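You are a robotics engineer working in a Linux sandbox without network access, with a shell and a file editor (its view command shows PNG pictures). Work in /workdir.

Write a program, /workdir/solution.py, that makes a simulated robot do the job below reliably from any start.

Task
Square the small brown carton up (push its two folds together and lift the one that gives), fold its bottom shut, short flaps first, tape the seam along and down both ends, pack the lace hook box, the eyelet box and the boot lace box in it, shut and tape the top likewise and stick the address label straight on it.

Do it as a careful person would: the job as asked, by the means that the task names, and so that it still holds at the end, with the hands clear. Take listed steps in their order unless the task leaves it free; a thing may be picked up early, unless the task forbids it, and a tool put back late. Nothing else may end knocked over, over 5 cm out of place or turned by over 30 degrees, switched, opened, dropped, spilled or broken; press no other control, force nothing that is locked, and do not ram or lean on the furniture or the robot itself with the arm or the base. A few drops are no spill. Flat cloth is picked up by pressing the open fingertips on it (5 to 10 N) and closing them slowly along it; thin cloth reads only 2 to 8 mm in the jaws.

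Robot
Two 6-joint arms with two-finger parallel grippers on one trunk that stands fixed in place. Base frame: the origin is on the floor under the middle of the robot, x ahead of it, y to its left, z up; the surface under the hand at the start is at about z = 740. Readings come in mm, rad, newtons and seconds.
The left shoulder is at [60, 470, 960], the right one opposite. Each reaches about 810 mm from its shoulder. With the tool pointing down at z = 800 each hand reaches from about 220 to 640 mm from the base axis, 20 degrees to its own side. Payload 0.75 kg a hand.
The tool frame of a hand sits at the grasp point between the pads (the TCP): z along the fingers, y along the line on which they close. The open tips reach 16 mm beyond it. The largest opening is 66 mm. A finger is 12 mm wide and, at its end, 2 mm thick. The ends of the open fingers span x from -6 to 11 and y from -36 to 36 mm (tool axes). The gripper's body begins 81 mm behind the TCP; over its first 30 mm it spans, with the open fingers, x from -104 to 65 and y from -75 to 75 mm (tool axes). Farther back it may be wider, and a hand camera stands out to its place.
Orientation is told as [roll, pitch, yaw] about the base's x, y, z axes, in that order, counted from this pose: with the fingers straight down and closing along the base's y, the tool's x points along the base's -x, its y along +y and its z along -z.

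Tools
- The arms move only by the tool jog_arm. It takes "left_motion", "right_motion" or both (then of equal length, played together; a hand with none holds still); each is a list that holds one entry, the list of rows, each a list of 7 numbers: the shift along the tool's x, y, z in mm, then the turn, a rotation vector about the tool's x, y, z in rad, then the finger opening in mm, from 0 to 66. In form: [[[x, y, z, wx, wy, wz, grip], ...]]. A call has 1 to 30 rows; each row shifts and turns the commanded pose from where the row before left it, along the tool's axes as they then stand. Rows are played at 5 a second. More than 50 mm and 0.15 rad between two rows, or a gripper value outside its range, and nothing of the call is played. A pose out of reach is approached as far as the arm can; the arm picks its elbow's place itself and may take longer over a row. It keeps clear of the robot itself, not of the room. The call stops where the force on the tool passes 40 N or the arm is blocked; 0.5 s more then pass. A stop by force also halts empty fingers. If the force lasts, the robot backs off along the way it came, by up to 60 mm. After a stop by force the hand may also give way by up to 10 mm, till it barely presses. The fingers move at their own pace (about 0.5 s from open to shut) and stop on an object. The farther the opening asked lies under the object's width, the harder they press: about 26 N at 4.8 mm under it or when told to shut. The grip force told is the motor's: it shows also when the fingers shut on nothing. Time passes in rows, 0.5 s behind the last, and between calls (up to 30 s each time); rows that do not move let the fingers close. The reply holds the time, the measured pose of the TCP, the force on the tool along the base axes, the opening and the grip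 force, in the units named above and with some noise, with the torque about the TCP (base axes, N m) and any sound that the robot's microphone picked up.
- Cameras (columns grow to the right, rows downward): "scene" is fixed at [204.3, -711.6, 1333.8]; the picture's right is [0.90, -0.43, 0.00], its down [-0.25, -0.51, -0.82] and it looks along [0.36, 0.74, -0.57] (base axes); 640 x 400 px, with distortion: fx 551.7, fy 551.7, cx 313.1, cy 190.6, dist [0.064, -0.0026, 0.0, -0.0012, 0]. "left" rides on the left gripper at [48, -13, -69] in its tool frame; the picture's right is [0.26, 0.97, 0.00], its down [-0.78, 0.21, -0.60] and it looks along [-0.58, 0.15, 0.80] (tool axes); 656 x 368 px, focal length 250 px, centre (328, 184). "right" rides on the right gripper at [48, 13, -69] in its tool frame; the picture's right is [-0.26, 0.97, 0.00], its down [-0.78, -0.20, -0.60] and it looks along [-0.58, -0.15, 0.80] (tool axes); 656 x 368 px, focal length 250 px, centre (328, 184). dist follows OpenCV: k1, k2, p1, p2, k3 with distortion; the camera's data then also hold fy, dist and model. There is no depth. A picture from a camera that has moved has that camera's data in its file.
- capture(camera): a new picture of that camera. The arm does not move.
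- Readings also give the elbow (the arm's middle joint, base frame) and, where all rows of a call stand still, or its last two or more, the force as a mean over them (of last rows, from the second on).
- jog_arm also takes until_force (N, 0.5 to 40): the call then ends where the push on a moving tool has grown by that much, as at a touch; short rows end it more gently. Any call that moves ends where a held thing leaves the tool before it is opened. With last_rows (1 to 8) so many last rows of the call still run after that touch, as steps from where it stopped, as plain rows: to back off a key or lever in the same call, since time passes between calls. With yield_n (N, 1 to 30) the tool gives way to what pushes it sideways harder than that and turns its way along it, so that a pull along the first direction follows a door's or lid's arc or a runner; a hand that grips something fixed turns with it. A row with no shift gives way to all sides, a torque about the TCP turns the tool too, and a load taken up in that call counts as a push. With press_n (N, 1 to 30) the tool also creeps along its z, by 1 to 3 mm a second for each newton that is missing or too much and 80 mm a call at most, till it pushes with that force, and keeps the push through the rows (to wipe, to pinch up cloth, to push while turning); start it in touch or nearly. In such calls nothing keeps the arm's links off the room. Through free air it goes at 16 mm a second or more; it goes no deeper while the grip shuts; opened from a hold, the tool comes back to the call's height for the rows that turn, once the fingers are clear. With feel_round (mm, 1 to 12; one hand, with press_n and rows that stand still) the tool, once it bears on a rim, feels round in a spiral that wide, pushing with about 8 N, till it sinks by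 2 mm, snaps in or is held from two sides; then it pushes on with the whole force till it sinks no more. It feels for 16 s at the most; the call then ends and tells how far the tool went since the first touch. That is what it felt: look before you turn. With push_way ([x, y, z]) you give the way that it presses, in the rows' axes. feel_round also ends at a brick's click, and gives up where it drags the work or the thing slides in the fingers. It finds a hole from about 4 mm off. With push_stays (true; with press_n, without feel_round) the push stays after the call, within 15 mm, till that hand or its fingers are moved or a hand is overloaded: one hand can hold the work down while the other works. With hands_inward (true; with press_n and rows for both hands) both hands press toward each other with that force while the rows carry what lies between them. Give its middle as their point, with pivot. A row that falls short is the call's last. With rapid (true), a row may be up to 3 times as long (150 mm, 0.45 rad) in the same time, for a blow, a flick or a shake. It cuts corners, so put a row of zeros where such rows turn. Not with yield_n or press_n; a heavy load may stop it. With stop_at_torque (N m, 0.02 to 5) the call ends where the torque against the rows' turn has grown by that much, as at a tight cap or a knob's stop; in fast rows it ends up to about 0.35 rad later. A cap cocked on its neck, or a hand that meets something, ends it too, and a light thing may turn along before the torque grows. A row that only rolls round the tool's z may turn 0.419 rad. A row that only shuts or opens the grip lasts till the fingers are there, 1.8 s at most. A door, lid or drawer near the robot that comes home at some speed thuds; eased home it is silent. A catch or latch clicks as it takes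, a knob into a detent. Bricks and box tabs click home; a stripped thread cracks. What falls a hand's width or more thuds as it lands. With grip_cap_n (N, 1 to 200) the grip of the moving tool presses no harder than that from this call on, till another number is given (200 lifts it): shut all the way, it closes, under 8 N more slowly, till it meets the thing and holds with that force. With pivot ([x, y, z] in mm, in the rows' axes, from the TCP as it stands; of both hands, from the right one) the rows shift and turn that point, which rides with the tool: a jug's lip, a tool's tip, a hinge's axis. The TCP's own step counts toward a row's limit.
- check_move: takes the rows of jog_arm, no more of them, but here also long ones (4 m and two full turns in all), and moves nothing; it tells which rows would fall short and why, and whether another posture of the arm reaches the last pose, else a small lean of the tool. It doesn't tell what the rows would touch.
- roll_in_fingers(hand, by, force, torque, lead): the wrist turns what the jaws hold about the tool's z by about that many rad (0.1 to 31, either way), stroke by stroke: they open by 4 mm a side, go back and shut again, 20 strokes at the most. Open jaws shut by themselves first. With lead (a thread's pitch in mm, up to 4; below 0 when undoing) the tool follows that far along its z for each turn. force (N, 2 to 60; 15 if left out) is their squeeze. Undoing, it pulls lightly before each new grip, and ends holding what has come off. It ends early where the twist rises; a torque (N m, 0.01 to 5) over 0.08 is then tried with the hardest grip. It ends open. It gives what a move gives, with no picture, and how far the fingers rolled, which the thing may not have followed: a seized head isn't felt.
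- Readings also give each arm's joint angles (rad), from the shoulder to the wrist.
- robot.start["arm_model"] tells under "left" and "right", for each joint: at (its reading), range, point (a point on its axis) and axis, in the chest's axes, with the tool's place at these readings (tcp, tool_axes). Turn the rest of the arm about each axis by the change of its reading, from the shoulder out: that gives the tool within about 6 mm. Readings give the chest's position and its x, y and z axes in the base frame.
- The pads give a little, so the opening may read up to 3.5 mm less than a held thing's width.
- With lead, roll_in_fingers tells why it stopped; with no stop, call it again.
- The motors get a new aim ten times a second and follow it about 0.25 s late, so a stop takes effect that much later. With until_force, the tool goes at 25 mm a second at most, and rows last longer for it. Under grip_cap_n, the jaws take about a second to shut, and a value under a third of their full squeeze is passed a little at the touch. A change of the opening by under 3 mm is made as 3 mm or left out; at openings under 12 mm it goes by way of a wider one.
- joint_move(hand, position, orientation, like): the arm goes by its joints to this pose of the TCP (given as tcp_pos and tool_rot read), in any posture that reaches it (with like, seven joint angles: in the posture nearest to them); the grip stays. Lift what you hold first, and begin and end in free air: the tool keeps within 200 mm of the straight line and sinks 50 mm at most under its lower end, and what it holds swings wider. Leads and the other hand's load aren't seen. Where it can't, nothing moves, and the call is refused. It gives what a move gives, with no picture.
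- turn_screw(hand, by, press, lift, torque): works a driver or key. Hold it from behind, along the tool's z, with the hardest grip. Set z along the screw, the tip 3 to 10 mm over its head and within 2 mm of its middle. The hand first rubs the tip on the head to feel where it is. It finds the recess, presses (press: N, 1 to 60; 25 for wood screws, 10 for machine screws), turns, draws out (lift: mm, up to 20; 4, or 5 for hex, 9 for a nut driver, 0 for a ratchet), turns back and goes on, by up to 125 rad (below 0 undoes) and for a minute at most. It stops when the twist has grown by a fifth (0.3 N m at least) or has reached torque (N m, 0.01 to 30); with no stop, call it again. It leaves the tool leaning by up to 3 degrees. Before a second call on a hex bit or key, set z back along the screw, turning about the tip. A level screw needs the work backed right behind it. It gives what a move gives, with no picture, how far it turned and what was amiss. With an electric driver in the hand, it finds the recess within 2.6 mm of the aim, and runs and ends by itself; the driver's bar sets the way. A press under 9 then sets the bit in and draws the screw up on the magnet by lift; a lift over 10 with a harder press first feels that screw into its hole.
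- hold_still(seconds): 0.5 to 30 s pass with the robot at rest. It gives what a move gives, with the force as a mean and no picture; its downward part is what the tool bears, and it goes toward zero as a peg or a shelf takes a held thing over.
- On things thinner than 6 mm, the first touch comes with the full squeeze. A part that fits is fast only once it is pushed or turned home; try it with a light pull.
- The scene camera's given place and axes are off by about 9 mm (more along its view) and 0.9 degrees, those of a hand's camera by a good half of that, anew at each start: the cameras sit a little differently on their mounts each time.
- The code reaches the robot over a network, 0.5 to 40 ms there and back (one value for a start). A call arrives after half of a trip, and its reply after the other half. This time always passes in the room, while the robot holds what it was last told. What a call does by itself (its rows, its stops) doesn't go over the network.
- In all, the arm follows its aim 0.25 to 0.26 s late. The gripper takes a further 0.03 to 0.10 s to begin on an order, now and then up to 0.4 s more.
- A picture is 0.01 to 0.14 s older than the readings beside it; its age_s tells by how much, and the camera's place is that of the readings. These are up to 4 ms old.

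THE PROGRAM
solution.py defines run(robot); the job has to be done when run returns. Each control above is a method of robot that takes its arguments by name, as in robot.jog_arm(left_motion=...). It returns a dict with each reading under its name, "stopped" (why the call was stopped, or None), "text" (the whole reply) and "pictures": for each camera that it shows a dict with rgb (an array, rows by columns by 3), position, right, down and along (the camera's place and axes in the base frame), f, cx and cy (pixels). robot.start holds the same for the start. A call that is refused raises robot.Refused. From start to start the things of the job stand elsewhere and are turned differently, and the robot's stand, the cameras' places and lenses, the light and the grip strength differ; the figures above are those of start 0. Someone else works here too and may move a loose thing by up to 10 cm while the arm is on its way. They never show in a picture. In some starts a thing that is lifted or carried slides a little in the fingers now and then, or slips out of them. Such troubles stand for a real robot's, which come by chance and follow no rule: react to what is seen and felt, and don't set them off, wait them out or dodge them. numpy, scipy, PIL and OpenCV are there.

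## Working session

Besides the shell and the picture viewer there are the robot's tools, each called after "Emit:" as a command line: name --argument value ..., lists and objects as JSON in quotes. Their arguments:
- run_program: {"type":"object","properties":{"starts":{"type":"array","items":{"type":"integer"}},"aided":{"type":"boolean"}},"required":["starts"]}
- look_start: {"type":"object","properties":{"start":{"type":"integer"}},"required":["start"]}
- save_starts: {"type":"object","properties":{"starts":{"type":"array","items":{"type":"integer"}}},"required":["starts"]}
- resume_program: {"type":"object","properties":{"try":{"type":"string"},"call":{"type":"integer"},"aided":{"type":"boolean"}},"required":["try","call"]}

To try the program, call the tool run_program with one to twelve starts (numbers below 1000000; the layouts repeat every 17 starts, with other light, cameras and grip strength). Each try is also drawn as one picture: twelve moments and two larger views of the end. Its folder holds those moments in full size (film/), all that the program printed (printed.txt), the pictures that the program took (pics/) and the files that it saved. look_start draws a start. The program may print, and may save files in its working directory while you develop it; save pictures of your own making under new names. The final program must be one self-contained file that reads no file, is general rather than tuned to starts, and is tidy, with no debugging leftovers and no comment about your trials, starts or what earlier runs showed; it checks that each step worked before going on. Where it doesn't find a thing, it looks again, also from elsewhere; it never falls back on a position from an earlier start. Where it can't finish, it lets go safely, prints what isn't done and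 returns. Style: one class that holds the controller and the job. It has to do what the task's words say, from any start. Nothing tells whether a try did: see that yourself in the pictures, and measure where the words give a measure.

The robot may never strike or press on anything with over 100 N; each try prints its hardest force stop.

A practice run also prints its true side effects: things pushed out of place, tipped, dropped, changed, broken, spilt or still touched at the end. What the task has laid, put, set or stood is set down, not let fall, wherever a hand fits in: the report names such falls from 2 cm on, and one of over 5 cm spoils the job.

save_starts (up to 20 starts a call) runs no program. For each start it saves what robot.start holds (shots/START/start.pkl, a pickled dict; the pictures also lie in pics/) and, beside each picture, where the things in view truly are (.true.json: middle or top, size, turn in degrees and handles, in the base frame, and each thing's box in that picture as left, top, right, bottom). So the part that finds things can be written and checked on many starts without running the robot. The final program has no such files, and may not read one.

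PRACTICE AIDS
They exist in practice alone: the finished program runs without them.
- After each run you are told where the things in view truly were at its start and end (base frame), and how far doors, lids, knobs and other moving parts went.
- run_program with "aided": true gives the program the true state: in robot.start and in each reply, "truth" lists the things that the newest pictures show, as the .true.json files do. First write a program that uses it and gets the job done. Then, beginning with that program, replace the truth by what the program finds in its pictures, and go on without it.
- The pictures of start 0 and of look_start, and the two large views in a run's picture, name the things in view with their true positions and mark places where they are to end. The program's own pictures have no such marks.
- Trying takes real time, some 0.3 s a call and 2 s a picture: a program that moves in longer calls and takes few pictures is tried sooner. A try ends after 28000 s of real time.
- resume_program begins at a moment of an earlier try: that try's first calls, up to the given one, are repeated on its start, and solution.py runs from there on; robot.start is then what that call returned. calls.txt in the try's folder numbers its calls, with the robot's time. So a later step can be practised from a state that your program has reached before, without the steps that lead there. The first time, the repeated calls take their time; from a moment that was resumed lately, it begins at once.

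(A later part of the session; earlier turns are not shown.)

```bash
cd /workdir && grep -n "TROUBLE\|^== \|STEP" runs/101_start224/log.txt | tail -40; sed -n '/def free_spot/,$p' src/50_square.py
```

```text
461:[619 1161s] TROUBLE crease2 there is no room for the right hand @crease_short_flaps>fold_short_flap>prepare
472:[638 1198s] TROUBLE crease2 there is no room for the right hand @crease_short_flaps>fold_short_flap>prepare
483:[657 1233s] TROUBLE crease2 there is no room for the right hand @crease_short_flaps>fold_short_flap>prepare
494:[676 1268s] TROUBLE crease2 there is no room for the right hand @crease_short_flaps>fold_short_flap>prepare
505:[695 1304s] TROUBLE crease2 there is no room for the right hand @crease_short_flaps>fold_short_flap>prepare
    def free_spot(self, spot, shape, needs=lambda at: []):
        """The place near this one where the standing carton has room, and a way for each (hand, opening, ways)."""
        best, found = -np.inf, None
        for cost, shift in SHIFTS:
            at = np.r_[np.add(spot, shift), 90, np.zeros(4)]
            if 10 - cost > best:
                room = min(10, self.leeway(shape(at), 'carton') - 5)
                for hand, opening, ways in needs(at) if room - cost > best else []:
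                    if room - cost > best:
                        room = min(room, self.choose(hand, ways, ('carton', *SIDE), opening, room).room)
                if room > self.least_room() and room - cost > best:
                    best, found = room - cost, at
        if found is None:
            raise RuntimeError('there is no free place for the carton')
        return found

    def raising_way(self, heading, dip, spot=FOLDING_SPOT):
        """How the right hand takes the lying carton by its upper bottom flap and stands it on its top flaps.

        The carton is swung only in the air, since dragging it sideways would shut its soft creases again.
        """
        yaw = self.things['carton'].at[2] + 180
        crease = self.by_lying(0, 2 * SHORT + 1.5 * CARD) + HIGH * level(yaw + 90)
        end = self.right_crease(spot, TABLE + FLAP + 2 * HIGH)
        start, rest = self.pinch(crease, yaw, dip, heading), self.pinch(end, spot[2], 90, heading)
        lifted = crease + 115 * Z + 20 * level(yaw - 90)
        swing = [self.pinch(lifted + (end + 60 * Z - lifted) * [t, t, t ** 4], yaw + (spot[2] - yaw) * t,
                            dip + (90 - dip) * t, heading) for t in np.linspace(0, 1, 8)]
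        before = shifted(start, 62 * level(yaw + 90) - 3 * Z)
        return [shifted(before, 30 * Z), before, start, *swing, rest]

    def carry_by_flap(self, way):
        """Shut the fingers on a flap at the way's first pose, carry the carton along it and let go."""
        self.move(12, right=way[0])
        self.settle('right')
        if not 1 < self.fingers('right', 0) < 7:
            self.fingers('right', 52)
            self.nudge('right', -65 * way[0][1][:, 2], 12)
            raise RuntimeError('the fingers missed the flap')
        self.play(right=[pose for a, b in zip(way, way[1:-1]) for pose in between(a, b, 15, 4.5)])
        self.set_down('right', way[-1], 28)
        self.fingers('right', 36)

    def stand_up(self):
        """Stand the squared carton on its top flaps."""
        carton, spot = self.things['carton'], self.free_spot(FOLDING_SPOT, upturned_carton)
        way = self.reach_for('right', 'carton', self.raising_way, [(*choice, spot) for choice in RAISINGS], 52)
        self.move(right=way[1])
        self.carry_by_flap(way[2:])
        spot[3] = carton.at[3]
        self.stands(upturned_carton, spot, TABLE + FLAP + 2 * HIGH)
        self.nudge('right', -80 * self.aim('right')[1][:, 2])
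        self.inspect('carton', 'right', 'left')

    def stands(self, shape, at, rim):
        """Note that the carton now stands with open flaps, whose long creases are at this height."""
        self.add('carton', shape, at, ('card',), ('amber',), (12, 12, 6, 5, 15, 15, 15, 15), range(-30, 150, 10)).rim = rim
        self.spot = None

    def working_ways(self, at):
        """The tightest ways that the hands take at the carton if it stands here: in taping it and clamping it."""
        with self.supposing('carton', at):
            flap, aside, (dips,), (roll,) = LONG_PUSHERS['left']
            holding = self.pushing(flap, 100, dips, roll, aside), self.holding(*ON_SEAM), self.holding(*BY_SEAM)
            needs = [('right', 22, [(None, self.far_way(*FAR_STARTS[2]) + self.near_way(NEAR_PITCHES[-1]))]),
                     ('left', 66, [(None, [pose[:2] for pose in holding])])]
            if self.things['carton'].shape is upturned_carton:
                needs += self.turning_ways(np.r_[at[:2], TURNED_YAW], 0.15)
            return needs

    def shift_carton(self, spot):
        """Lift the empty carton by a long flap and stand it on the free place nearest to the spot."""
        carton = self.things['carton']
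        spot = self.free_spot(spot, carton.shape, self.working_ways)

        def way(heading):
            pitch = 90 - carton.at[4]
            start = self.pinch(self.right_crease(carton.at, carton.rim), carton.at[2], pitch, heading)
            end = self.pinch(self.right_crease(spot, carton.rim), spot[2], pitch, heading)
            return [shifted(start, -85 * start[1][:, 2]), start, shifted(start, 28 * Z), shifted(end, 28 * Z), end]

        self.carry_by_flap(self.reach_for('right', 'carton', way, [(0,), (15,), (-15,)], 60)[1:])
        carton.at[:3] = self.spot = spot[:3]
        self.nudge('right', -80 * self.aim('right')[1][:, 2])
        self.inspect('carton', 'right', 'left')

    def push_back(self, wall):
        """If the carton has strayed from its spot toward a wall's side (right, far, left, near), push it back by that wall."""
        carton, inward = self.things['carton'], level(self.spot[2] + 90 + 90 * wall)
        stray = (self.spot[:2] - carton.at[:2]) @ inward[:2]
        if stray < (12 if wall == 3 else 18):
            return
        goal = np.r_[carton.at[:2] + stray * inward[:2], self.spot[2]]

        def pose(at, gap, dip, roll):
            heading, half = at[2] + 90 + 90 * wall, (SHORT, LONG)[wall % 2] + CARD + gap
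            return tip_at(np.r_[at[:2], carton.rim - 60] - half * level(heading), pointing(heading, dip, roll))

        def way(*stance):
            return [shifted(pose(carton.at, 26, *stance), 130 * Z), pose(carton.at, 26, *stance), pose(goal, 3, *stance)]

        ways = [(stance, way(*stance)) for stance in product((45, 58, 68, 32), (0, 180))]
        hand = max(SIDE, key=lambda hand: self.choose(hand, ways, ['carton'], 66).room)
        _, before, end = way(*self.prepare(hand, ways, ['carton'], 66))
        self.move(**{hand: before})
        self.settle(hand)
        with suppress(RuntimeError):
            self.move(6, **{hand: end})
        carton.at[:3] = goal
        self.nudge(hand, -22 * inward)
        self.withdraw(hand)
        self.inspect('carton', hand, other(hand))

    def put_back(self):
        """Push the carton back to its spot by each wall that a hand has room for."""
        for wall in (3, 0, 2, 1):
            with suppress(RuntimeError):
                self.push_back(wall)
```

```bash
cd /workdir && sed -n 425,475p runs/101_start224/log.txt | cut -c1-260; sed -n '/^def upright_carton/,$p' src/10_head.py; sed -n 1,75p src/20_motion.py
```

```text
[584 1103s]    .fingers:520  R tip[338.9 -173  802 ] m[0.4 0.5 -0.7] F[0 0 4] 
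[585 1104s]    .pack:1926  R tip[339.7 -173.5 826.2] m[1.3 0 1 ] F[-1 -2 -7] 
[586 1106s]    .pack:1926  R tip[340.7 -170.9 886.3] m[-0.2 -0.8 1 ] F[-2 -2 -8] 
[587 1108s]    .pack:1926  R tip[340.7 -170.5 957.2] m[-0.3 -0.3 2 ] F[-2 0 -8] 
[589 1111s]   measure boot lace box [101] from [ 357.1 -187.3  143.4  783. ] to [ 364.6 -190.6  140.9  783. ] sup 0.80 sh 0.88 TRUE [363.0, -192.0, 796.0] -129.0 tilt 6
[590 1112s] SAVED /workdir/tmp/ck/1112.1_3683_-1822_pack2 call 590
[590 1112s] ===== crease2
[590 1112s]   choose right (1, 0) room 31 [ 46.  45.  41.   7.  95. -97.] 0.0s
[592 1118s]    .fold_short_flap:1445  R tip[424.5 -57 887.8] m[-3.3 1.7 -5.2] F[8 7 4] 
[593 1119s]    .settle:505  R tip[426.5 -58.6 892.1] m[-1.3 0 -0.9] F[-6 -7 -6] 
[594 1120s]    .settle:505  R tip[429.3 -58.8 894.6] m[1.5 -0.2 1.6] F[7 7 -4] 
[595 1120s]    .settle:505  R tip[430.5 -58.7 894.5] m[2.7 -0  1.5] F[20 21 1] 
[596 1122s]    .fold_short_flap:1449  R tip[409.2 -85.4 897.4] m[1.4 0.2 1.4] F[17 17 -0] w20.3 g0.1 TRUE [ 356.2 -189.5  792. ] 53.0 tilt 90 W 87.3 {'leftB': 90, 'frontB': 90, 'backB': 90, 'rightB': 90, 'rightT': 7}
[597 1124s]    .fold_short_flap:1449  R tip[401.6 -95.8 896.5] m[2.4 1.4 7.5] F[15 17 3] TRUE [ 349.9 -198.5  792. ] 54.0 tilt 90 W 87.3 {'leftB': 90, 'frontB': 90, 'backB': 90, 'rightB': 90, 'rightT': 14}
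[598 1125s]    .fold_short_flap:1449  R tip[397.8 -101.8 888.5] m[3.6 2.2 13.5] F[13 13 4] TRUE [ 343.9 -206.5  792. ] 54.0 tilt 90 W 87.3 {'leftB': 90, 'frontB': 90, 'backB': 90, 'rightB': 90, 'rightT': 21}
[599 1126s]    .fold_short_flap:1449  R tip[397.7 -102.9 869.7] m[5.1 3.1 12.7] F[8 8 13] w64.8 g0.1 TRUE [ 338.2 -214.5  792. ] 53.0 tilt 90 W 87.3 {'leftB': 90, 'frontB': 90, 'backB': 90, 'rightB': 90, 'rightT': 29}
[600 1128s]    .fold_short_flap:1455  R tip[394.1 -108.5 893.7] m[1.5 -2.4 -3.3] F[-0 -2 -11] TRUE [ 337.9 -215.5  805. ] 54.0 tilt 90 W 87.3 {'leftB': 90, 'frontB': 90, 'backB': 90, 'rightB': 90, 'rightT': 17}
[601 1130s]    .fold_short_flap:1456  R tip[395.2 -108.7 986.7] m[2.6 -2.7 -0.3] F[-1 -2 -6] w65.4 g0.0 TRUE [265.4 -68.2 846. ] 56.0 tilt 91 W 87.3 {'leftB': 90, 'frontB': 90, 'backB': 90, 'rightB': 90, 'rightT': 7}
[605 1136s]   measure carton [102, 103] from [ 360.7 -182.5   53.4   91.6    0.1   25.     2.     0.7] to [417.5 -93.5  55.5  92.5   0.5  10.5   4.1  15.7] sup 0.83 sh 0.98 TRUE [419.3 -94.3 792. ] 56.0 tilt 90 W 87.3 {'leftB': 90, 'frontB': 90, 'backB': 90, '
[605 1136s]   measure carton [102, 103] from [ 348.7 -198.6   53.4   91.6    0.1   25.     2.     0.7] to [418.4 -94.1  54.6  93.2   0.6  10.3   7.5  -4.6] sup 0.84 sh 0.98 TRUE [419.3 -94.3 792. ] 56.0 tilt 90 W 87.3 {'leftB': 90, 'frontB': 90, 'backB': 90, '
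[605 1136s]   measure carton [102, 103] from [ 336.8 -214.6   53.4   91.6    0.1   25.     2.     0.7] to [ 394.5 -111.1   61.7  106.6   -5.   -11.1   38.4   -4.3] sup 0.42 sh 0.85 TRUE [419.3 -94.3 792. ] 56.0 tilt 90 W 87.3 {'leftB': 90, 'frontB': 90, 'backB
[605 1136s]   choose right (1, 0) room 68 [  43.    7.  102.    7.   72. -104.] 0.0s
[607 1144s]    .fold_short_flap:1445  R tip[319.9 -197.2 894.5] m[-0.6 0.4 1.5] F[2 2 6] TRUE [419.3 -94.3 792. ] 56.0 tilt 90 W 87.3 {'leftB': 90, 'frontB': 90, 'backB': 90, 'rightB': 90, 'rightT': 7}
[608 1145s]    .settle:505  R tip[321.8 -198  891.8] m[1.3 -0.4 -1.2] F[2 2 6] 
[609 1146s]    .settle:505  R tip[320.5 -198.5 891.8] m[0.1 -0.9 -1.2] F[6 5 -2] 
[610 1148s]    .fold_short_flap:1449  R tip[335.7 -172.5 894.1] m[-4.1 -2.2 -1.9] F[-13 -12 -3] TRUE [419.3 -94.3 792. ] 56.0 tilt 90 W 87.3 {'leftB': 90, 'frontB': 90, 'leftT': 11, 'backB': 90, 'rightB': 90, 'rightT': 7}
[611 1149s]    .fold_short_flap:1449  R tip[342.4 -160.4 888.7] m[-5.8 -1.9 -0.3] F[-14 -14 -2] w35.0 g0.0 TRUE [419.3 -94.3 792. ] 56.0 tilt 90 W 87.3 {'leftB': 90, 'frontB': 90, 'leftT': 30, 'backB': 90, 'rightB': 90, 'rightT': 7}
[612 1150s]    .fold_short_flap:1449  R tip[348.3 -151.3 877 ] m[-4.8 0.3 2 ] F[-11 -12  3] TRUE [419.3 -93.3 792. ] 56.0 tilt 90 W 87.3 {'leftB': 90, 'frontB': 90, 'leftT': 54, 'backB': 90, 'rightB': 90, 'rightT': 7}
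[613 1152s]    .fold_short_flap:1449  R tip[352.3 -146.7 860.4] m[-2.3 2.8 3.4] F[4 4 9] TRUE [419.3 -93.3 792. ] 56.0 tilt 90 W 87.3 {'leftB': 90, 'frontB': 90, 'leftT': 75, 'backB': 90, 'rightB': 90, 'rightT': 7}
[614 1154s]    .fold_short_flap:1455  R tip[351.5 -149.1 896 ] m[-3.1 0.4 -1 ] F[-1 -1 -9] TRUE [419.3 -93.3 792. ] 56.0 tilt 90 W 87.3 {'leftB': 90, 'frontB': 90, 'leftT': 36, 'backB': 90, 'rightB': 90, 'rightT': 7}
[615 1155s]    .fold_short_flap:1456  R tip[353.4 -148.4 986.5] m[-1.2 1.1 -0.5] F[-1 -1 -8] 
[619 1161s]   measure carton [104, 105] from [418.4 -94.1  54.6  93.2   0.6  10.3   7.5  25. ] to [419.8 -90.9  55.6  92.6  -0.5   8.1   1.7  -1.4] sup 0.92 sh 0.99 TRUE [419.3 -93.3 792. ] 56.0 tilt 90 W 87.3 {'leftB': 90, 'frontB': 90, 'leftT': 36, 'backB': 
[619 1161s]   measure carton [104, 105] from [430.  -77.8  54.6  93.2   0.6  10.3   7.5  25. ] to [419.6 -90.4  55.6  91.9  -0.7   8.4   2.   -1.6] sup 0.89 sh 0.99 TRUE [419.3 -93.3 792. ] 56.0 tilt 90 W 87.3 {'leftB': 90, 'frontB': 90, 'leftT': 36, 'backB': 
[619 1161s]   measure carton [104, 105] from [441.6 -61.5  54.6  93.2   0.6  10.3   7.5  25. ] to [419.8 -90.9  55.6  92.6  -0.4   8.1   1.6  -1.4] sup 0.91 sh 0.99 TRUE [419.3 -93.3 792. ] 56.0 tilt 90 W 87.3 {'leftB': 90, 'frontB': 90, 'leftT': 36, 'backB': 
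[619 1161s]   WHY ['far@0/10', 'far@0/10', 'far@0/10', 'far@0/10']
[619 1161s]   choose right None room -inf 0.0 0.0s
[619 1161s] TROUBLE crease2 there is no room for the right hand @crease_short_flaps>fold_short_flap>prepare
[620 1165s]    .fingers:520  R tip[379.9 -473.9 1101.7] m[-1.2 -3.9 2.1] F[4 1 -4] 
[623 1170s]    .fingers:520  L tip[375.4 471.8 1098 ] m[-5.7 1.8 -1.7] F[0 -1 -0] 
[626 1176s]    .fingers:520  R tip[378.8 -469.8 1101.3] m[-2.3 0.2 1.6] F[6 0 4] 
[629 1181s]    .fingers:520  L tip[380.5 471.2 1097.7] m[-0.6 1.2 -2 ] F[7 0 4] 
[638 1198s]   measure carton [106, 107, 108] from [419.8 -90.9  55.6  92.6  -0.5   8.1   1.7  -1.4] to [418.7 -91.5  55.9  92.6   0.1   7.6   1.8  43.4] sup 0.89 sh 0.97 TRUE [419.3 -93.3 792. ] 56.0 tilt 90 W 87.3 {'leftB': 90, 'frontB': 90, 'leftT': 36, 'bac
[638 1198s]   WHY ['far@0/13', 'far@0/13', 'far@0/13', 'far@0/13', 'far@0/13', 'far@0/13', 'far@0/13', 'far@0/13']
[638 1198s]   choose left None room -inf 0.0 0.0s
[638 1198s] ===== crease2
[638 1198s]   WHY ['far@0/10', 'far@0/10', 'far@0/10', 'far@0/10']
[638 1198s]   choose right None room -inf 0.0 0.0s
[638 1198s] TROUBLE crease2 there is no room for the right hand @crease_short_flaps>fold_short_flap>prepare
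[639 1200s]    .fingers:520  R tip[380.4 -471 1105.3] m[-0.8 -1  5.6] F[4 0 -3] 
[642 1206s]    .fingers:520  L tip[380  473.1 1097 ] m[-1.1 3.1 -2.7] F[6 -0 2] 
[645 1211s]    .fingers:520  R tip[380.2 -469.3 1101.6] m[-0.9 0.7 1.9] F[7 -0 4] 
def upright_carton(at):
    return placed(tube(at[3], at[4:8], [90] * 4), np.r_[at[:2], TABLE + CARD + HIGH - 1], yawed(at[2]))


def resting(parts):
    """The shape of a rigid thing that stands level; at: x, y, yaw, z."""
    return lambda at: placed(parts, np.r_[at[:2], at[3]], yawed(at[2]))


def open_ground(pale, coloured):
    """The wide pale areas of a picture that no colour frames, and so cannot be the print on a box."""
    wide = cv2.dilate(np.uint8(cv2.blur(np.float32(pale), (41, 41)) > 0.9), np.ones((45, 45)))
    return wide > cv2.morphologyEx(np.uint8(np.pad(coloured, 70)), cv2.MORPH_CLOSE, np.ones((131, 131)))[70:-70, 70:-70]


GUN_GRASP = GUN_GRIP, pointing(0, 35 - GUN_DROOP)
GUN_BODY = [brick((-153.5, -27.5, -16), (-26, -10, 14)), drum(GUN_ROLL, 52.5, -24, 24),
            brick((-40, -63, -29), (153, 0, 27))]


class Slipped(RuntimeError):
    """What the fingers held has left them."""


class Unreachable(RuntimeError):
    """The arm could not make a move."""


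class CartonPacker:
    """The controller of both arms, the cameras, and the job."""

    def __init__(self, robot):
        self.robot, self.reply, self.heard = robot, robot.start, ''
        self.random = np.random.default_rng(0)
        self.things, self.mat_colour, self.nominal, self.edge = {}, {}, {}, 0
        self.retries, self.gun_home, self.aside, self.caught, self.torn = 0, None, 0, False, False
        self.spot, self.label_hold, self.label_laid = None, None, False
        self.mount = {camera: np.zeros(6) for camera in ('scene', *SIDE)}
        self.arm = {hand: Record(offset=np.zeros(6), grip=66.0, tip=FINGERTIP, held=None, loads=[],
                                 spheres=np.zeros((0, 4))) for hand in SIDE}
        for hand in SIDE:
            self.resync(hand)

    # ------------------------------------------------------------------------------------------------ readings

    def call(self, control, **arguments):
        self.reply = getattr(self.robot, control)(**arguments)
        self.heard += ' '.join(line for line in self.reply['text'].split('\n') if 'heard' in line)
        return self.reply

    def read_pose(self, hand):
        axes = Rotation.from_euler('xyz', self.reply[hand + '_tool_rot']).as_matrix() @ DOWN
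        return np.array(self.reply[hand + '_tcp_pos']), axes

    def read_joints(self, hand, pose=None):
        """The joint readings, sharpened by the tool's pose, which is told more finely."""
        q = np.delete(self.reply[hand + '_joint angles'], 2)
        (p, axes), (read_p, read_axes) = forward(hand, q), pose or self.read_pose(hand)
        weight = 1 / np.repeat([0.15, 0.0005], 3)
        error = np.r_[read_p - p, rotvec(read_axes @ axes.T)] * weight
        system = np.vstack([jacobian(hand, q) * weight[:, None], np.eye(6) / 0.002])
        return q + np.linalg.lstsq(system, np.r_[error, np.zeros(6)], rcond=None)[0]

    def joints(self, hand):
        return self.read_joints(hand) + self.arm[hand].offset

    def pose(self, hand):
        """Where the tool truly is."""
        return forward(hand, self.joints(hand))

    def aim(self, hand):
        """Where the tool is meant to be."""
        return forward(hand, self.arm[hand].goal)

    def miss(self, hand):
        """The way from where the fingertips are meant to be to where they are."""
        (p, axes), (aim, aim_axes) = self.pose(hand), self.aim(hand)
        return p - aim + (axes - aim_axes) @ self.arm[hand].tip

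    def width(self, hand):
        return self.reply[hand + '_width']

    # -------------------------------------------------------------------------------------------------- motion

    def resync(self, hand):
        """Go on from where the arm is, as the robot does after a stop; the commanded pose is then only guessed."""
        arm = self.arm[hand]
        arm.sense, arm.bias, arm.push = np.zeros(6), np.zeros(6), np.zeros(3)
        arm.goal, arm.adrift = self.joints(hand), True
        arm.command = forward(hand, self.order(hand, arm.goal))

    def order(self, hand, q):
        """Take q as the arm's goal, and give the joint angles to command for it."""
```

```bash
cd /workdir && ls runs/101_start224 runs/101_start224/film | head -40; cat dev/harness.py | sed -n 1,140p | cut -c1-220
```

```text
runs/101_start224:
calls.txt
film
film.png
log.txt
pics
printed.txt
shots.pkl
solution.py
trace.pkl

runs/101_start224/film:
00_0s.png
01_41s.png
02_129s.png
03_217s.png
04_339s.png
05_451s.png
06_643s.png
07_773s.png
08_870s.png
09_1038s.png
10_1268s.png
11_1339s.png


# ======================================================================== dev harness
import sys, pickle, time, traceback, marshal, types, glob, os, json
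np.set_printoptions(precision=1, suppress=True, linewidth=220)
class Spy:
    def __init__(y, robot, s): y.r = robot; y.s = s
    def __getattr__(y, k): return getattr(y.r, k)
    def capture(y, camera):
        y.got = r = y.r.capture(camera=camera); y.s.n += 1; y.s.take(r); return r
class Dev(CartonPacker):
    def __init__(s, robot):
        s.n = 0; s.T = {}; s.shots = []; s.trace = []; s.out = open('log.txt', 'w', buffering=1); s.t0 = time.time()
        super().__init__(Spy(robot, s)); s.take(robot.start)
    def log(s, *a): print(f"[{s.n} {s.reply['time']:.0f}s]", *a, file=s.out)
    def take(s, r):
        s.fresh = {t['name'].replace('small brown carton ', ''): t for t in r.get('truth', [])}; s.T.update(s.fresh)
    def call(s, control, **k):
        s.n += 1
        try: r = super().call(control, **k)
        except s.robot.Refused as e: s.n -= 1; s.log('  REFUSED', control, str(e)[:200]); raise
        s.take(r)
        ex = [x for x in r['text'].split('\n') if not x.startswith(('left_', 'right_', 'chest', 'time', 'right joints', 'left joints', 'stops so far', 'Stops so far'))]
        if ex and control != 'capture': s.log('  !!', control, [x[:200] for x in ex], np.array(r['left_force']), np.array(r['right_force']))
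        return r
    def snap(s, camera):
        v = super().snap(camera); r = s.reply; v.index = len(s.shots)
        s.shots.append(dict(n=s.n, cam=camera, reply={k: x for k, x in r.items() if k not in ('pictures', 'truth')}, T=dict(s.T), fresh=list(s.fresh),
            nominal=s.nominal, pic={k: x for k, x in s.robot.got['pictures'][camera].items() if k != 'rgb'}, mount=dict(s.mount), off={h: s.arm[h].offset for h in SIDE},
            things={k: t.at.copy() for k, t in s.things.items()}, stage=getattr(s, 'stage', '')))
        return v
    def name_of(s, thing): return next((k for k, t in s.things.items() if t is thing), str(thing.colours))
    def measure(s, views, thing, guess):
        at, sup = super().measure(views, thing, guess)
        s.log('  measure', s.name_of(thing), [v.index for v in views], 'from', np.array(guess), 'to', at, f'sup {sup:.2f} sh {s.share(views, thing.colours, thing.shape(at)):.2f}', s.true_of(thing)); return at, sup
    def true_of(s, thing):
        if len(thing.colours) == 4: return ''
        k = {'card': 'small brown carton', 'blue': 'lace hook box', 'yellow': 'eyelet box', 'green': 'boot lace box', 'white': 'address label', 'red': 'red tape gun'}[thing.colours[0]]
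        if s.name_of(thing) == 'board': k = 'goods board'
        t = s.T.get(k)
        if not t: return ''
        if k == 'small brown carton' and 'left wall' in s.T:
            W = s.T['left wall']['now']; fl = {k.replace(' flap', '').replace(' bottom', 'B').replace(' top', 'T'): round(v['now']) for k, v in s.T.items() if 'flap' in k and abs(v['now']) > 2}
            c = np.array(t['centre'], float)
            if c[2] > 770:
                sg = 1 if c[2] > 830 else -1; u = level(t['yaw']); v = np.cross(Z, u) * sg; c = c + v * 1.75 + blend(u, v, W) * 70
            return f"TRUE {c} {t['yaw']} tilt {t['tilt']} W {W} {fl}"
        return f"TRUE {t['centre']} {t['yaw']} tilt {t['tilt']}"
    def align(s, views, colours, shape, guess, *a):
        at, sup = super().align(views, colours, shape, guess, *a)
        if len(guess) < 3: s.log('  align', [v.index for v in views], at, f'sup {sup:.2f}', s.T.get('red tape gun', {}).get('centre'))
        return at, sup
    def calibrate(s, views):
        sup = super().calibrate(views); s.log('calibrate', f'{sup:.2f}', s.things['carton'].at, s.true_of(s.things['carton']), {h: np.degrees(a.offset) for h, a in s.arm.items()}, s.mount); return sup
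    def choose(s, hand, options, *a, **k):
        t = time.time(); seen = []; b = super().choose(hand, ((seen.append(o) or o) for o in options), *a, **k)
        if sys._getframe(1).f_code.co_name == 'prepare' and b.room < 5: s.log('  WHY', [why(s, hand, p, *a[:2]) for c, p in seen[:8]])
        if sys._getframe(1).f_code.co_name == 'prepare' and (b.room < 5 or getattr(b, 'choice', 0) is not None): s.log('  choose', hand, getattr(b, 'choice', None), f'room {b.room:.0f}', np.degrees(getattr(b, 'start', 0)
        return b
    def follow(s, paths, pushes=None):
        try:
            super().follow(paths, pushes)
            if getattr(s, 'watch', 0) and s.arm['right'].held and s.arm['right'].push.any(): s.snap('scene')
        finally:
            for h in paths:
                a = s.arm[h]; s.trace.append(dict(h=h, n=s.n, who=sys._getframe(1).f_code.co_name, cmd=inverse(h, [a.command], np.sign(a.goal[4]))[0], q=s.read_joints(h), sense=a.sense, push=a.push, held=bool(a.loads), F
            f = sys._getframe(1)
            while f.f_code.co_name in ('play', 'move', 'nudge', 'follow', 'roll_to', 'press_on', 'fold_both', 'dab'): f = f.f_back
            if f.f_code.co_name not in ('travel', 'withdraw'):
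                out = ''
                for h in SIDE:
                    a = s.arm[h]
                    if h in paths or a.push.any():
                        p, R = s.pose(h); out += f" {h[0].upper()} tip{(p + R @ a.tip).round(1)} m{s.miss(h)} F{np.array(s.reply[h + '_force']).round()}" + (f" w{s.width(h)} g{s.reply[h + '_grasp_force']}" if abs(s.width
                if s.arm['right'].held and s.arm['right'].held[0] == 'tape gun' and 'red tape gun' in s.fresh and type(s) is Dev and 'carton' in s.things: out += s.roller()
                c = s.things.get('carton'); tr = s.true_of(c) if c else ''
                s.log(f'   .{f.f_code.co_name}:{f.f_lineno}', out.replace('[ ', '[').replace('  ', ' ').replace('. ', ' ').replace('.]', ']'), tr if tr != getattr(s, 'tr', '') else ''); s.tr = tr
    def wait(s, seconds):
        r = super().wait(seconds)
        if seconds > 1: s.log('   .wait', r['left_width'], r['right_width'], r['right_grasp_force'], s.true_of(s.things['carton']))
        return r
    def roller(s):
        g = s.T['red tape gun']; c = np.array(g['centre'], float); d = np.array(g['handles'][0]) - c; G0 = s.pose('right')[1] @ s.arm['right'].grasp[1].T
        def f(w):
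            G = turn(w) @ G0; y = np.radians(g['yaw'])
            return np.r_[(G @ [-93.4, -17.5, 0] - d) / .5, (np.degrees(np.arccos(np.clip(G[2, 2], -1, 1))) - g['tilt']) / .3, (G[1, 0] * np.cos(y) - G[0, 0] * np.sin(y)) / (.005 * np.hypot(G[0, 0], G[1, 0]) + 1e-3)]
        w = least_squares(f, np.zeros(3)).x; G = turn(w) @ G0; t = s.T['small brown carton']; u = level(t['yaw']); v = np.cross(Z, u) * (1 if t['centre'][2] > 830 else -1)
        m = np.array(t['centre'], float) + v * 1.75 + blend(u, v, s.T['left wall']['now']) * 70 + Z * 53.5; far = u * np.sign(u @ level(s.things['carton'].at[2])); B = np.c_[far, np.cross(Z, far), Z]
        return f" ROLLER{(c + G @ GUN_ROLLER - m) @ B} turned{w @ G0} axle{np.degrees(G[:, 2] @ B)[[0, 2]]}"
    def err(s, h, tag=''):
        s.log('  ', tag, h, 'at', s.pose(h)[0], 'miss', s.miss(h), 'F', np.array(s.reply[h + '_force']), 'w', s.width(h))
    def save(s, name):
        import copy
        d = {k: v for k, v in s.__dict__.items() if k not in ('robot', 'reply', 'trace', 'shots', 'out', 't0', 'res')}
        d['things'] = {k: (t.colours, t.at, {a: b for a, b in vars(t).items() if a not in ('colours', 'at', 'shape', 'bulk')}, pack_fn(t.shape), pack_fn(t.bulk)) for k, t in s.things.items()}
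        d['arm'] = {h: Record(**{**vars(a), 'held': a.held and (a.held[0], Record(**{**vars(a.held[1]), 'shape': pack_fn(a.held[1].shape), 'bulk': pack_fn(a.held[1].bulk)}))}) for h, a in s.arm.items()}
        pickle.dump(d, open(name + '.pkl', 'wb')); s.log('SAVED', name, 'call', s.n)
    def load(s, path):
        d = pickle.load(open(path, 'rb')); T = dict(s.T)
        d['things'] = {k: Record(colours=c, at=at, shape=unpack_fn(a), bulk=unpack_fn(b), **rest) for k, (c, at, rest, a, b) in d['things'].items()}
        for a in d['arm'].values():
            if a.held: a.held[1].shape, a.held[1].bulk = unpack_fn(a.held[1].shape), unpack_fn(a.held[1].bulk)
        s.__dict__.update(d); s.T.update(T)
        if 'spot' not in d and hasattr(s.things['carton'], 'rim'): s.spot = np.array(TOP_SPOT if s.things['carton'].rim < 880 else (385, -150, 37), float)
        for t in [*s.things.values(), *(a.held[1] for a in s.arm.values() if a.held)]: t.least = getattr(t, 'least', -np.inf)
    def dump(s): pickle.dump(s.shots, open('shots.pkl', 'wb')); pickle.dump(s.trace, open('trace.pkl', 'wb'))
def pack_fn(f):
    if f is None: return None
    return f.__closure__[0].cell_contents if f.__closure__ else f.__name__
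def unpack_fn(x): return None if x is None else globals()[x] if isinstance(x, str) else resting(x)
def run(robot):
    s = Dev(robot)
    try: job(s)
    except Exception: s.log('EXC', traceback.format_exc()[-1500:]); print('EXC', traceback.format_exc()[-120:])
    finally: s.log('END real', round(time.time() - s.t0)); s.dump()
def why(s,hand,poses,ignore=(),opening=None):
    way=poses[:1]+[p for a,b in zip(poses,poses[1:]) for p in between(a,b)]; ob=s.obstacles(ignore); out=[]
    names=['table','base','mast','leaflet','wall']['table' in ignore:]+[n for n,t in s.things.items() if n not in ignore for _ in (t.bulk or t.shape)(t.at)]
    for bend in (1,-1):
        q=inverse(hand,way,bend)
        if not np.isfinite(q).all(): return 'far@%d/%d'%(np.isnan(q).any(1).argmax(),len(q))
        P,r=s.spheres(hand,q,s.arm[hand].grip if opening is None else opening); T={}
        for k,n in enumerate(names):
            g=gaps(P[:,2:],[b[k:k+1] for b in ob.boxes])[:,0]-r[2:]; T[f'{n}#{k}/s{g.min(0).argmin()+2}']=g.min(1)
        for h,(p,pr) in ob.arms.items():
            if h!=hand: T['arm']=(np.linalg.norm(P[:,:,None]-p[:,None],axis=3)-r[:,None]-pr).min((1,2))
        d=np.linalg.norm(P[:,10:,None]-P[:,None,:7],axis=3)-r[10:,None]-r[:7]; T[f'self/s{d.min((0,2)).argmin()+10}']=d.min((1,2))
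        m=np.minimum(q-JOINT_LOW,JOINT_HIGH-q); T[f'joint{m.min(0).argmin()}']=300*m.min(1)-8; st=np.linalg.norm(P[:,9]-shoulder(hand),axis=1); T['near']=st-125; T['far']=2*(602-st); T['straight']=200*np.abs(q[:,4])-25
        k=min(T,key=lambda k:T[k].min()); out.append((T[k].min(),f'{k}@{T[k].argmin()}/{len(q)}'))
    return max(out)[1]
```

```bash
cd /workdir && for r in 100_start214 101_start223 101_start228 101_start225 101_start231 100_start219 100_start220; do echo "--- $r"; grep -n -A7 "TROUBLE.*return_gun" runs/$r/log.txt | cut -c1-250 | head -9;  grep -n -m3 "measure tape gun" <(sed -n '/TROUBLE.*return_gun/,$p' runs/$r/log.txt) | cut -c1-250; done
```

```text
--- 100_start214
223:[320 711s] TROUBLE tape1 the move was stopped (stopped in row 16 (right hand): the held thing left the tool; the commanded pose is now the measured one) @shut_and_tape>return_gun>travel
224-[324 722s]    .fingers:519  L tip[350.7 -148.3 1036.1] m[-0.9 -0.3 -0.2] F[0 0 -0] 
225-[330 734s]    .fingers:519  L tip[379.5 469.7 1097 ] m[-1.7 -0.3 -2.7] F[8 -2 3] 
226-[339 753s]   measure carton [58, 59, 60] from [ 379.8 -193.1   35.6   86.6   90.    90.    90.    90. ] to [ 383.8 -188.8   35.6   87.2   76.8   90.    86.8   90. ] sup 0.83 sh 0.98 TRUE [ 377.  -193.9  861. ] -146.0 tilt 90 W 87.9 {'backB': 90, 
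227-[339 753s] ===== tape1
228-[346 770s]   measure carton [61, 62, 63] from [ 383.8 -188.8   35.6   87.2   76.8   90.    86.8   90. ] to [ 383.4 -188.1   35.3   86.9   86.4   90.    87.6   90. ] sup 0.78 sh 0.98 TRUE [ 377.  -193.9  861. ] -146.0 tilt 90 W 87.9 {'backB': 90, 
229-[350 776s]   measure tape gun [64, 65] from [ 525.6 -490.5  -18.1  769. ] to [ 746.8 -692.2  -54.1  769. ] sup 0.00 sh 0.00 TRUE [546.0, -800.0, 789.0] 99.0 tilt 90
230-[350 776s]   measure tape gun [64, 65] from [ 550. -800.   10.  769.] to [ 535.5 -802.7  -10.3  769. ] sup 0.18 sh 0.83 TRUE [546.0, -800.0, 789.0] 99.0 tilt 90
7:[350 776s]   measure tape gun [64, 65] from [ 525.6 -490.5  -18.1  769. ] to [ 746.8 -692.2  -54.1  769. ] sup 0.00 sh 0.00 TRUE [546.0, -800.0, 789.0] 99.0 tilt 90
8:[350 776s]   measure tape gun [64, 65] from [ 550. -800.   10.  769.] to [ 535.5 -802.7  -10.3  769. ] sup 0.18 sh 0.83 TRUE [546.0, -800.0, 789.0] 99.0 tilt 90
9:[354 782s]   measure tape gun [66, 67] from [ 535. -785.   40.  769.] to [ 558.2 -795.3  -10.6  769. ] sup 0.19 sh 0.86 TRUE [546.0, -800.0, 789.0] 99.0 tilt 90
--- 101_start223
340:[453 947s] TROUBLE tape1 the move was stopped (stopped in row 10 (right hand): the held thing left the tool; the commanded pose is now the measured one) @shut_and_tape>return_gun
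341-[457 955s]    .fingers:520  L tip[327.5 -142.9 1046 ] m[-0.4 -0.1 -0.4] F[1 -1 1] 
342-[463 968s]    .fingers:520  L tip[380.6 468.4 1097.8] m[-0.5 -1.6 -1.8] F[8 -1 2] 
343-[472 988s]   measure carton [69, 70, 71] from [ 362.1 -183.    42.    87.1   90.    90.    90.    90. ] to [ 369.  -178.    49.    87.9   90.    90.    90.    90. ] sup 0.87 sh 0.99 TRUE [ 372.1 -170.3  861. ] -131.0 tilt 90 W 87.5 {'backB': 90, 
344-[472 988s] ===== tape1
345-[479 1004s]   measure carton [72, 73, 74] from [ 369.  -178.    49.    87.9   90.    90.    90.    90. ] to [ 369.5 -178.6   49.3   87.1   90.    90.    90.    72.5] sup 0.82 sh 0.99 TRUE [ 372.1 -170.3  861. ] -131.0 tilt 90 W 87.5 {'backB': 90,
346-[483 1009s]   measure tape gun [75, 76] from [ 506.9 -599.7  -22.   769. ] to [ 492.4 -575.7   -0.8  769. ] sup 0.44 sh 0.93 TRUE [495.0, -546.0, 788.0] -33.0 tilt 67
347-[483 1009s]   measure tape gun [75, 76] from [ 490. -555.  -30.  769.] to [ 494.  -556.8  -32.9  769. ] sup 0.54 sh 0.98 TRUE [495.0, -546.0, 788.0] -33.0 tilt 67
7:[483 1009s]   measure tape gun [75, 76] from [ 506.9 -599.7  -22.   769. ] to [ 492.4 -575.7   -0.8  769. ] sup 0.44 sh 0.93 TRUE [495.0, -546.0, 788.0] -33.0 tilt 67
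8:[483 1009s]   measure tape gun [75, 76] from [ 490. -555.  -30.  769.] to [ 494.  -556.8  -32.9  769. ] sup 0.54 sh 0.98 TRUE [495.0, -546.0, 788.0] -33.0 tilt 67
10:[485 1014s]   measure tape gun [77] from [ 494.  -556.8  -32.9  769. ] to [ 502.9 -565.   -35.2  769. ] sup 0.22 sh 0.80 TRUE [495.0, -546.0, 788.0] -33.0 tilt 67
--- 101_start228
716:[939 1937s] TROUBLE tape2 the move was stopped (stopped in row 12 (right hand): the held thing left the tool; the commanded pose is now the measured one) @shut_and_tape>return_gun
717-[942 1942s]   !! jog_arm ["right hand out of reach, approached as far as the arm can: row 6 (row 6: the arm can't take that pose from this posture; short by 7.0 mm and 0.035 rad)"] [ 1.8 -6.   1.3] [ 0.2 -3.5 -3.8]
718-[946 1950s]    .fingers:520  L tip[321.3 -153.8 979.8] m[-0 -0.1 -0.1] F[-1 4 -1] 
719-[952 1962s]    .fingers:520  L tip[379  469.9 1097.6] m[-2.2 -0.1 -2 ] F[7 -1 2] 
720-[961 1982s]   measure carton [135, 136, 137] from [ 364.  -186.3   50.2   91.    90.    90.    90.    90. ] to [ 367.6 -179.5   50.4   91.7   90.    88.    90.    90. ] sup 0.87 sh 0.98 TRUE [ 364.  -183.8  792. ] 49.0 tilt 90 W 87.6 {'leftB': 90
721-[961 1982s] ===== tape2
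722-[965 1989s]   measure tape gun [138, 139] from [ 490.7 -422.6   17.1  769. ] to [ 449.3 -449.5  -26.2  769. ] sup 0.17 sh 0.59 TRUE [435.0, -449.0, 786.0] 5.0 tilt 90
723-[965 1989s]   measure tape gun [138, 139] from [ 480. -775.   60.  769.] to [ 462.  -770.1  116.1  769. ] sup 0.03 sh 0.97 TRUE [435.0, -449.0, 786.0] 5.0 tilt 90
7:[965 1989s]   measure tape gun [138, 139] from [ 490.7 -422.6   17.1  769. ] to [ 449.3 -449.5  -26.2  769. ] sup 0.17 sh 0.59 TRUE [435.0, -449.0, 786.0] 5.0 tilt 90
8:[965 1989s]   measure tape gun [138, 139] from [ 480. -775.   60.  769.] to [ 462.  -770.1  116.1  769. ] sup 0.03 sh 0.97 TRUE [435.0, -449.0, 786.0] 5.0 tilt 90
9:[969 1998s]   measure tape gun [140, 141] from [ 445. -435.   10.  769.] to [ 455.7 -430.3    7.   769. ] sup 0.45 sh 0.67 TRUE [435.0, -449.0, 786.0] 5.0 tilt 90
--- 101_start225
677:[855 1650s] TROUBLE tape2 the move was stopped (stopped in row 9 (right hand): the held thing left the tool; the commanded pose is now the measured one) @shut_and_tape>return_gun
678-[859 1660s]    .fingers:520  L tip[317.9 -153.1 975.5] m[-0  0.1 -0.3] F[-0 -1 0] 
679-[865 1673s]    .fingers:520  L tip[381  469.8 1097.1] m[-0.1 -0.2 -2.6] F[7 -0 2] 
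680-[874 1689s]   measure carton [121, 122, 123] from [ 359.4 -182.    52.6   89.8   90.    90.    90.    90. ] to [ 363.8 -176.2   53.    91.2   90.    87.2   86.9   90. ] sup 0.93 sh 0.98 TRUE [ 355.7 -177.2  792. ] 53.0 tilt 90 W 88.0 {'frontT': 9
681-[874 1689s] ===== tape2
682-[881 1703s]   measure carton [124, 125, 126] from [ 363.8 -176.2   53.    91.2   90.    87.2   86.9   90. ] to [ 363.9 -176.    52.7   90.4   89.3   89.4   89.2   83.6] sup 0.76 sh 0.98 TRUE [ 355.7 -177.2  792. ] 53.0 tilt 90 W 88.0 {'frontT': 9
683-[885 1707s]   measure tape gun [127, 128] from [ 473.2 -528.6   20.6  769. ] to [ 454.7 -513.7   -1.8  769. ] sup 0.70 sh 0.95 TRUE [446.0, -514.0, 769.0] -3.0 tilt 0
684-[885 1707s]   choose right (24,) room 11 [-22.   6. 165. -23. -46.   4.] 0.0s
--
7:[885 1707s]   measure tape gun [127, 128] from [ 473.2 -528.6   20.6  769. ] to [ 454.7 -513.7   -1.8  769. ] sup 0.70 sh 0.95 TRUE [446.0, -514.0, 769.0] -3.0 tilt 0
9:[887 1711s]   measure tape gun [129] from [ 454.7 -513.7   -1.8  769. ] to [ 456.6 -512.2   -1.7  769. ] sup 0.45 sh 0.95 TRUE [446.0, -514.0, 769.0] -3.0 tilt 0
10:[887 1711s]   measure tape gun [129] from [ 455. -510.    0.  769.] to [ 456.6 -512.2   -1.7  769. ] sup 0.45 sh 0.95 TRUE [446.0, -514.0, 769.0] -3.0 tilt 0
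--- 101_start231
517:[660 1391s] TROUBLE tape2 the move was stopped (stopped in row 16 (right hand): the held thing left the tool; the commanded pose is now the measured one) @shut_and_tape>return_gun>travel
518-[664 1399s]    .fingers:520  L tip[324 -152.3 970.8] m[-0.3 -0.1 -0.2] F[0 -0 0] 
519-[670 1412s]    .fingers:520  L tip[378.8 472.3 1096.6] m[-2.4 2.3 -3.1] F[8 -1 3] 
520-[679 1432s]   measure carton [96, 97, 98] from [ 362.8 -183.3   51.    90.    90.    90.    90.    90. ] to [ 364.9 -181.1   50.5   92.4   89.7   90.    90.    90. ] sup 0.89 sh 0.98 TRUE [ 359.8 -185.8  792. ] 50.0 tilt 90 W 87.6 {'leftB': 90, '
521-[679 1432s] ===== tape2
522-[686 1448s]   measure carton [99, 100, 101] from [ 364.9 -181.1   50.5   92.4   89.7   90.    90.    90. ] to [ 365.1 -180.8   50.2   91.8   88.3   76.5   90.    90. ] sup 0.82 sh 0.98 TRUE [ 359.8 -185.8  792. ] 50.0 tilt 90 W 87.6 {'leftB': 90,
523-[690 1455s]   measure tape gun [102, 103] from [ 545.3 -492.   -18.7  769. ] to [ 765.7 -648.   -42.7  769. ] sup 0.00 sh 0.00 TRUE [519.0, -365.0, 769.0] -74.0 tilt 0
524-[690 1455s]   measure tape gun [102, 103] from [ 525. -365.  -60.  769.] to [ 531.1 -361.2  -71.5  769. ] sup 0.74 sh 0.95 TRUE [519.0, -365.0, 769.0] -74.0 tilt 0
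7:[690 1455s]   measure tape gun [102, 103] from [ 545.3 -492.   -18.7  769. ] to [ 765.7 -648.   -42.7  769. ] sup 0.00 sh 0.00 TRUE [519.0, -365.0, 769.0] -74.0 tilt 0
8:[690 1455s]   measure tape gun [102, 103] from [ 525. -365.  -60.  769.] to [ 531.1 -361.2  -71.5  769. ] sup 0.74 sh 0.95 TRUE [519.0, -365.0, 769.0] -74.0 tilt 0
17:[718 1514s]   measure tape gun [110, 111] from [ 531.1 -361.2  -71.5  769. ] to [ 530.7 -359.9  -73.   769. ] sup 0.73 sh 0.94 TRUE [519.0, -365.0, 769.0] -74.0 tilt 0
--- 100_start219
546:[687 1417s] TROUBLE tape2 the move was stopped (stopped in row 9 (right hand): the held thing left the tool; the commanded pose is now the measured one) @shut_and_tape>return_gun
547-[691 1425s]    .fingers:519  L tip[313.6 -158.5 972.7] m[0  0.2 -0.4] F[0 -1 1] 
548-[697 1438s]    .fingers:519  L tip[380.7 469.7 1097.5] m[-0.4 -0.3 -2.2] F[8 -0 2] 
549-[706 1458s]   measure carton [100, 101, 102] from [ 358.1 -190.4   52.    91.6   90.    90.    90.    90. ] to [ 365.4 -179.4   53.2   91.2   90.    90.    90.    90. ] sup 0.86 sh 0.98 TRUE [ 356.4 -181.7  792. ] 52.0 tilt 90 W 87.5 {'leftB': 90
550-[706 1458s] ===== tape2
551-[713 1475s]   measure carton [103, 104, 105] from [ 365.4 -179.4   53.2   91.2   90.    90.    90.    90. ] to [ 365.6 -179.6   52.1   90.8   90.    90.    90.    85. ] sup 0.78 sh 0.98 TRUE [ 356.4 -181.7  792. ] 52.0 tilt 90 W 87.5 {'leftB': 90
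552-[717 1480s]   measure tape gun [106, 107] from [ 485.6 -553.1  -20.8  769. ] to [ 491.3 -526.8   -3.1  769. ] sup 0.48 sh 0.82 TRUE [487.0, -500.0, 769.0] -55.0 tilt 0
553-[717 1480s]   choose right (24,) room 11 [-20.   9. 157. -21. -42.   6.] 0.0s
7:[717 1480s]   measure tape gun [106, 107] from [ 485.6 -553.1  -20.8  769. ] to [ 491.3 -526.8   -3.1  769. ] sup 0.48 sh 0.82 TRUE [487.0, -500.0, 769.0] -55.0 tilt 0
9:[719 1484s]   measure tape gun [108] from [ 491.3 -526.8   -3.1  769. ] to [ 499.7 -498.5  -56.5  769. ] sup 0.65 sh 0.96 TRUE [487.0, -500.0, 769.0] -55.0 tilt 0
12:[721 1488s]   measure tape gun [109] from [ 499.7 -498.5  -56.5  769. ] to [ 497.7 -499.7  -55.7  769. ] sup 0.72 sh 0.97 TRUE [487.0, -500.0, 769.0] -55.0 tilt 0
--- 100_start220
233:[340 794s] TROUBLE tape1 the move was stopped (stopped in row 10 (right hand): the held thing left the tool; the commanded pose is now the measured one) @shut_and_tape>return_gun
234-[344 802s]    .fingers:519  L tip[361.9 -152.9 1040.5] m[0  0.2 -0.4] F[1 -2 1] TRUE [ 388.8 -199.2  861. ] -148.0 tilt 90 W 87.9 {'backB': 90, 'frontB': 90, 'leftB': 93, 'rightB': 93}
235-[350 814s]    .fingers:519  L tip[381.1 470.9 1095.7] m[-0  0.9 -4 ] F[8 -1 4] 
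236-[359 835s]   measure carton [67, 68, 69] from [ 388.2 -198.5   32.1   86.3   90.    90.    90.    90. ] to [ 391.3 -193.2   32.2   87.8   80.2   90.    77.6   76.8] sup 0.91 sh 0.98 TRUE [ 388.8 -199.2  861. ] -148.0 tilt 90 W 87.9 {'backB': 90, 
237-[359 835s] ===== tape1
238-[366 851s]   measure carton [70, 71, 72] from [ 391.3 -193.2   32.2   87.8   80.2   90.    77.6   76.8] to [ 390.9 -193.7   32.    87.7   85.8   90.    82.4   90. ] sup 0.86 sh 0.98 TRUE [ 388.8 -199.2  861. ] -148.0 tilt 90 W 87.9 {'backB': 90, 
239-[370 858s]   measure tape gun [73, 74] from [ 461.6 -576.6  -10.2  769. ] to [ 458.4 -488.1  -16.   769. ] sup 0.90 sh 0.96 TRUE [450.0, -494.0, 769.0] -17.0 tilt 0
240-[370 858s]   choose right (24,) room 11 [ 15.   6. 164.  36. -47.  -7.] 0.0s
7:[370 858s]   measure tape gun [73, 74] from [ 461.6 -576.6  -10.2  769. ] to [ 458.4 -488.1  -16.   769. ] sup 0.90 sh 0.96 TRUE [450.0, -494.0, 769.0] -17.0 tilt 0
9:[372 863s]   measure tape gun [75] from [ 458.4 -488.1  -16.   769. ] to [ 459.  -489.1  -16.1  769. ] sup 0.61 sh 0.91 TRUE [450.0, -494.0, 769.0] -17.0 tilt 0
267:[669 1399s]   measure tape gun [106, 107] from [ 468.  -576.6  -10.2  769. ] to [ 474.2 -577.8   -9.6  769. ] sup 0.87 sh 0.95 TRUE [464.0, -584.0, 769.0] -11.0 tilt 0
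```

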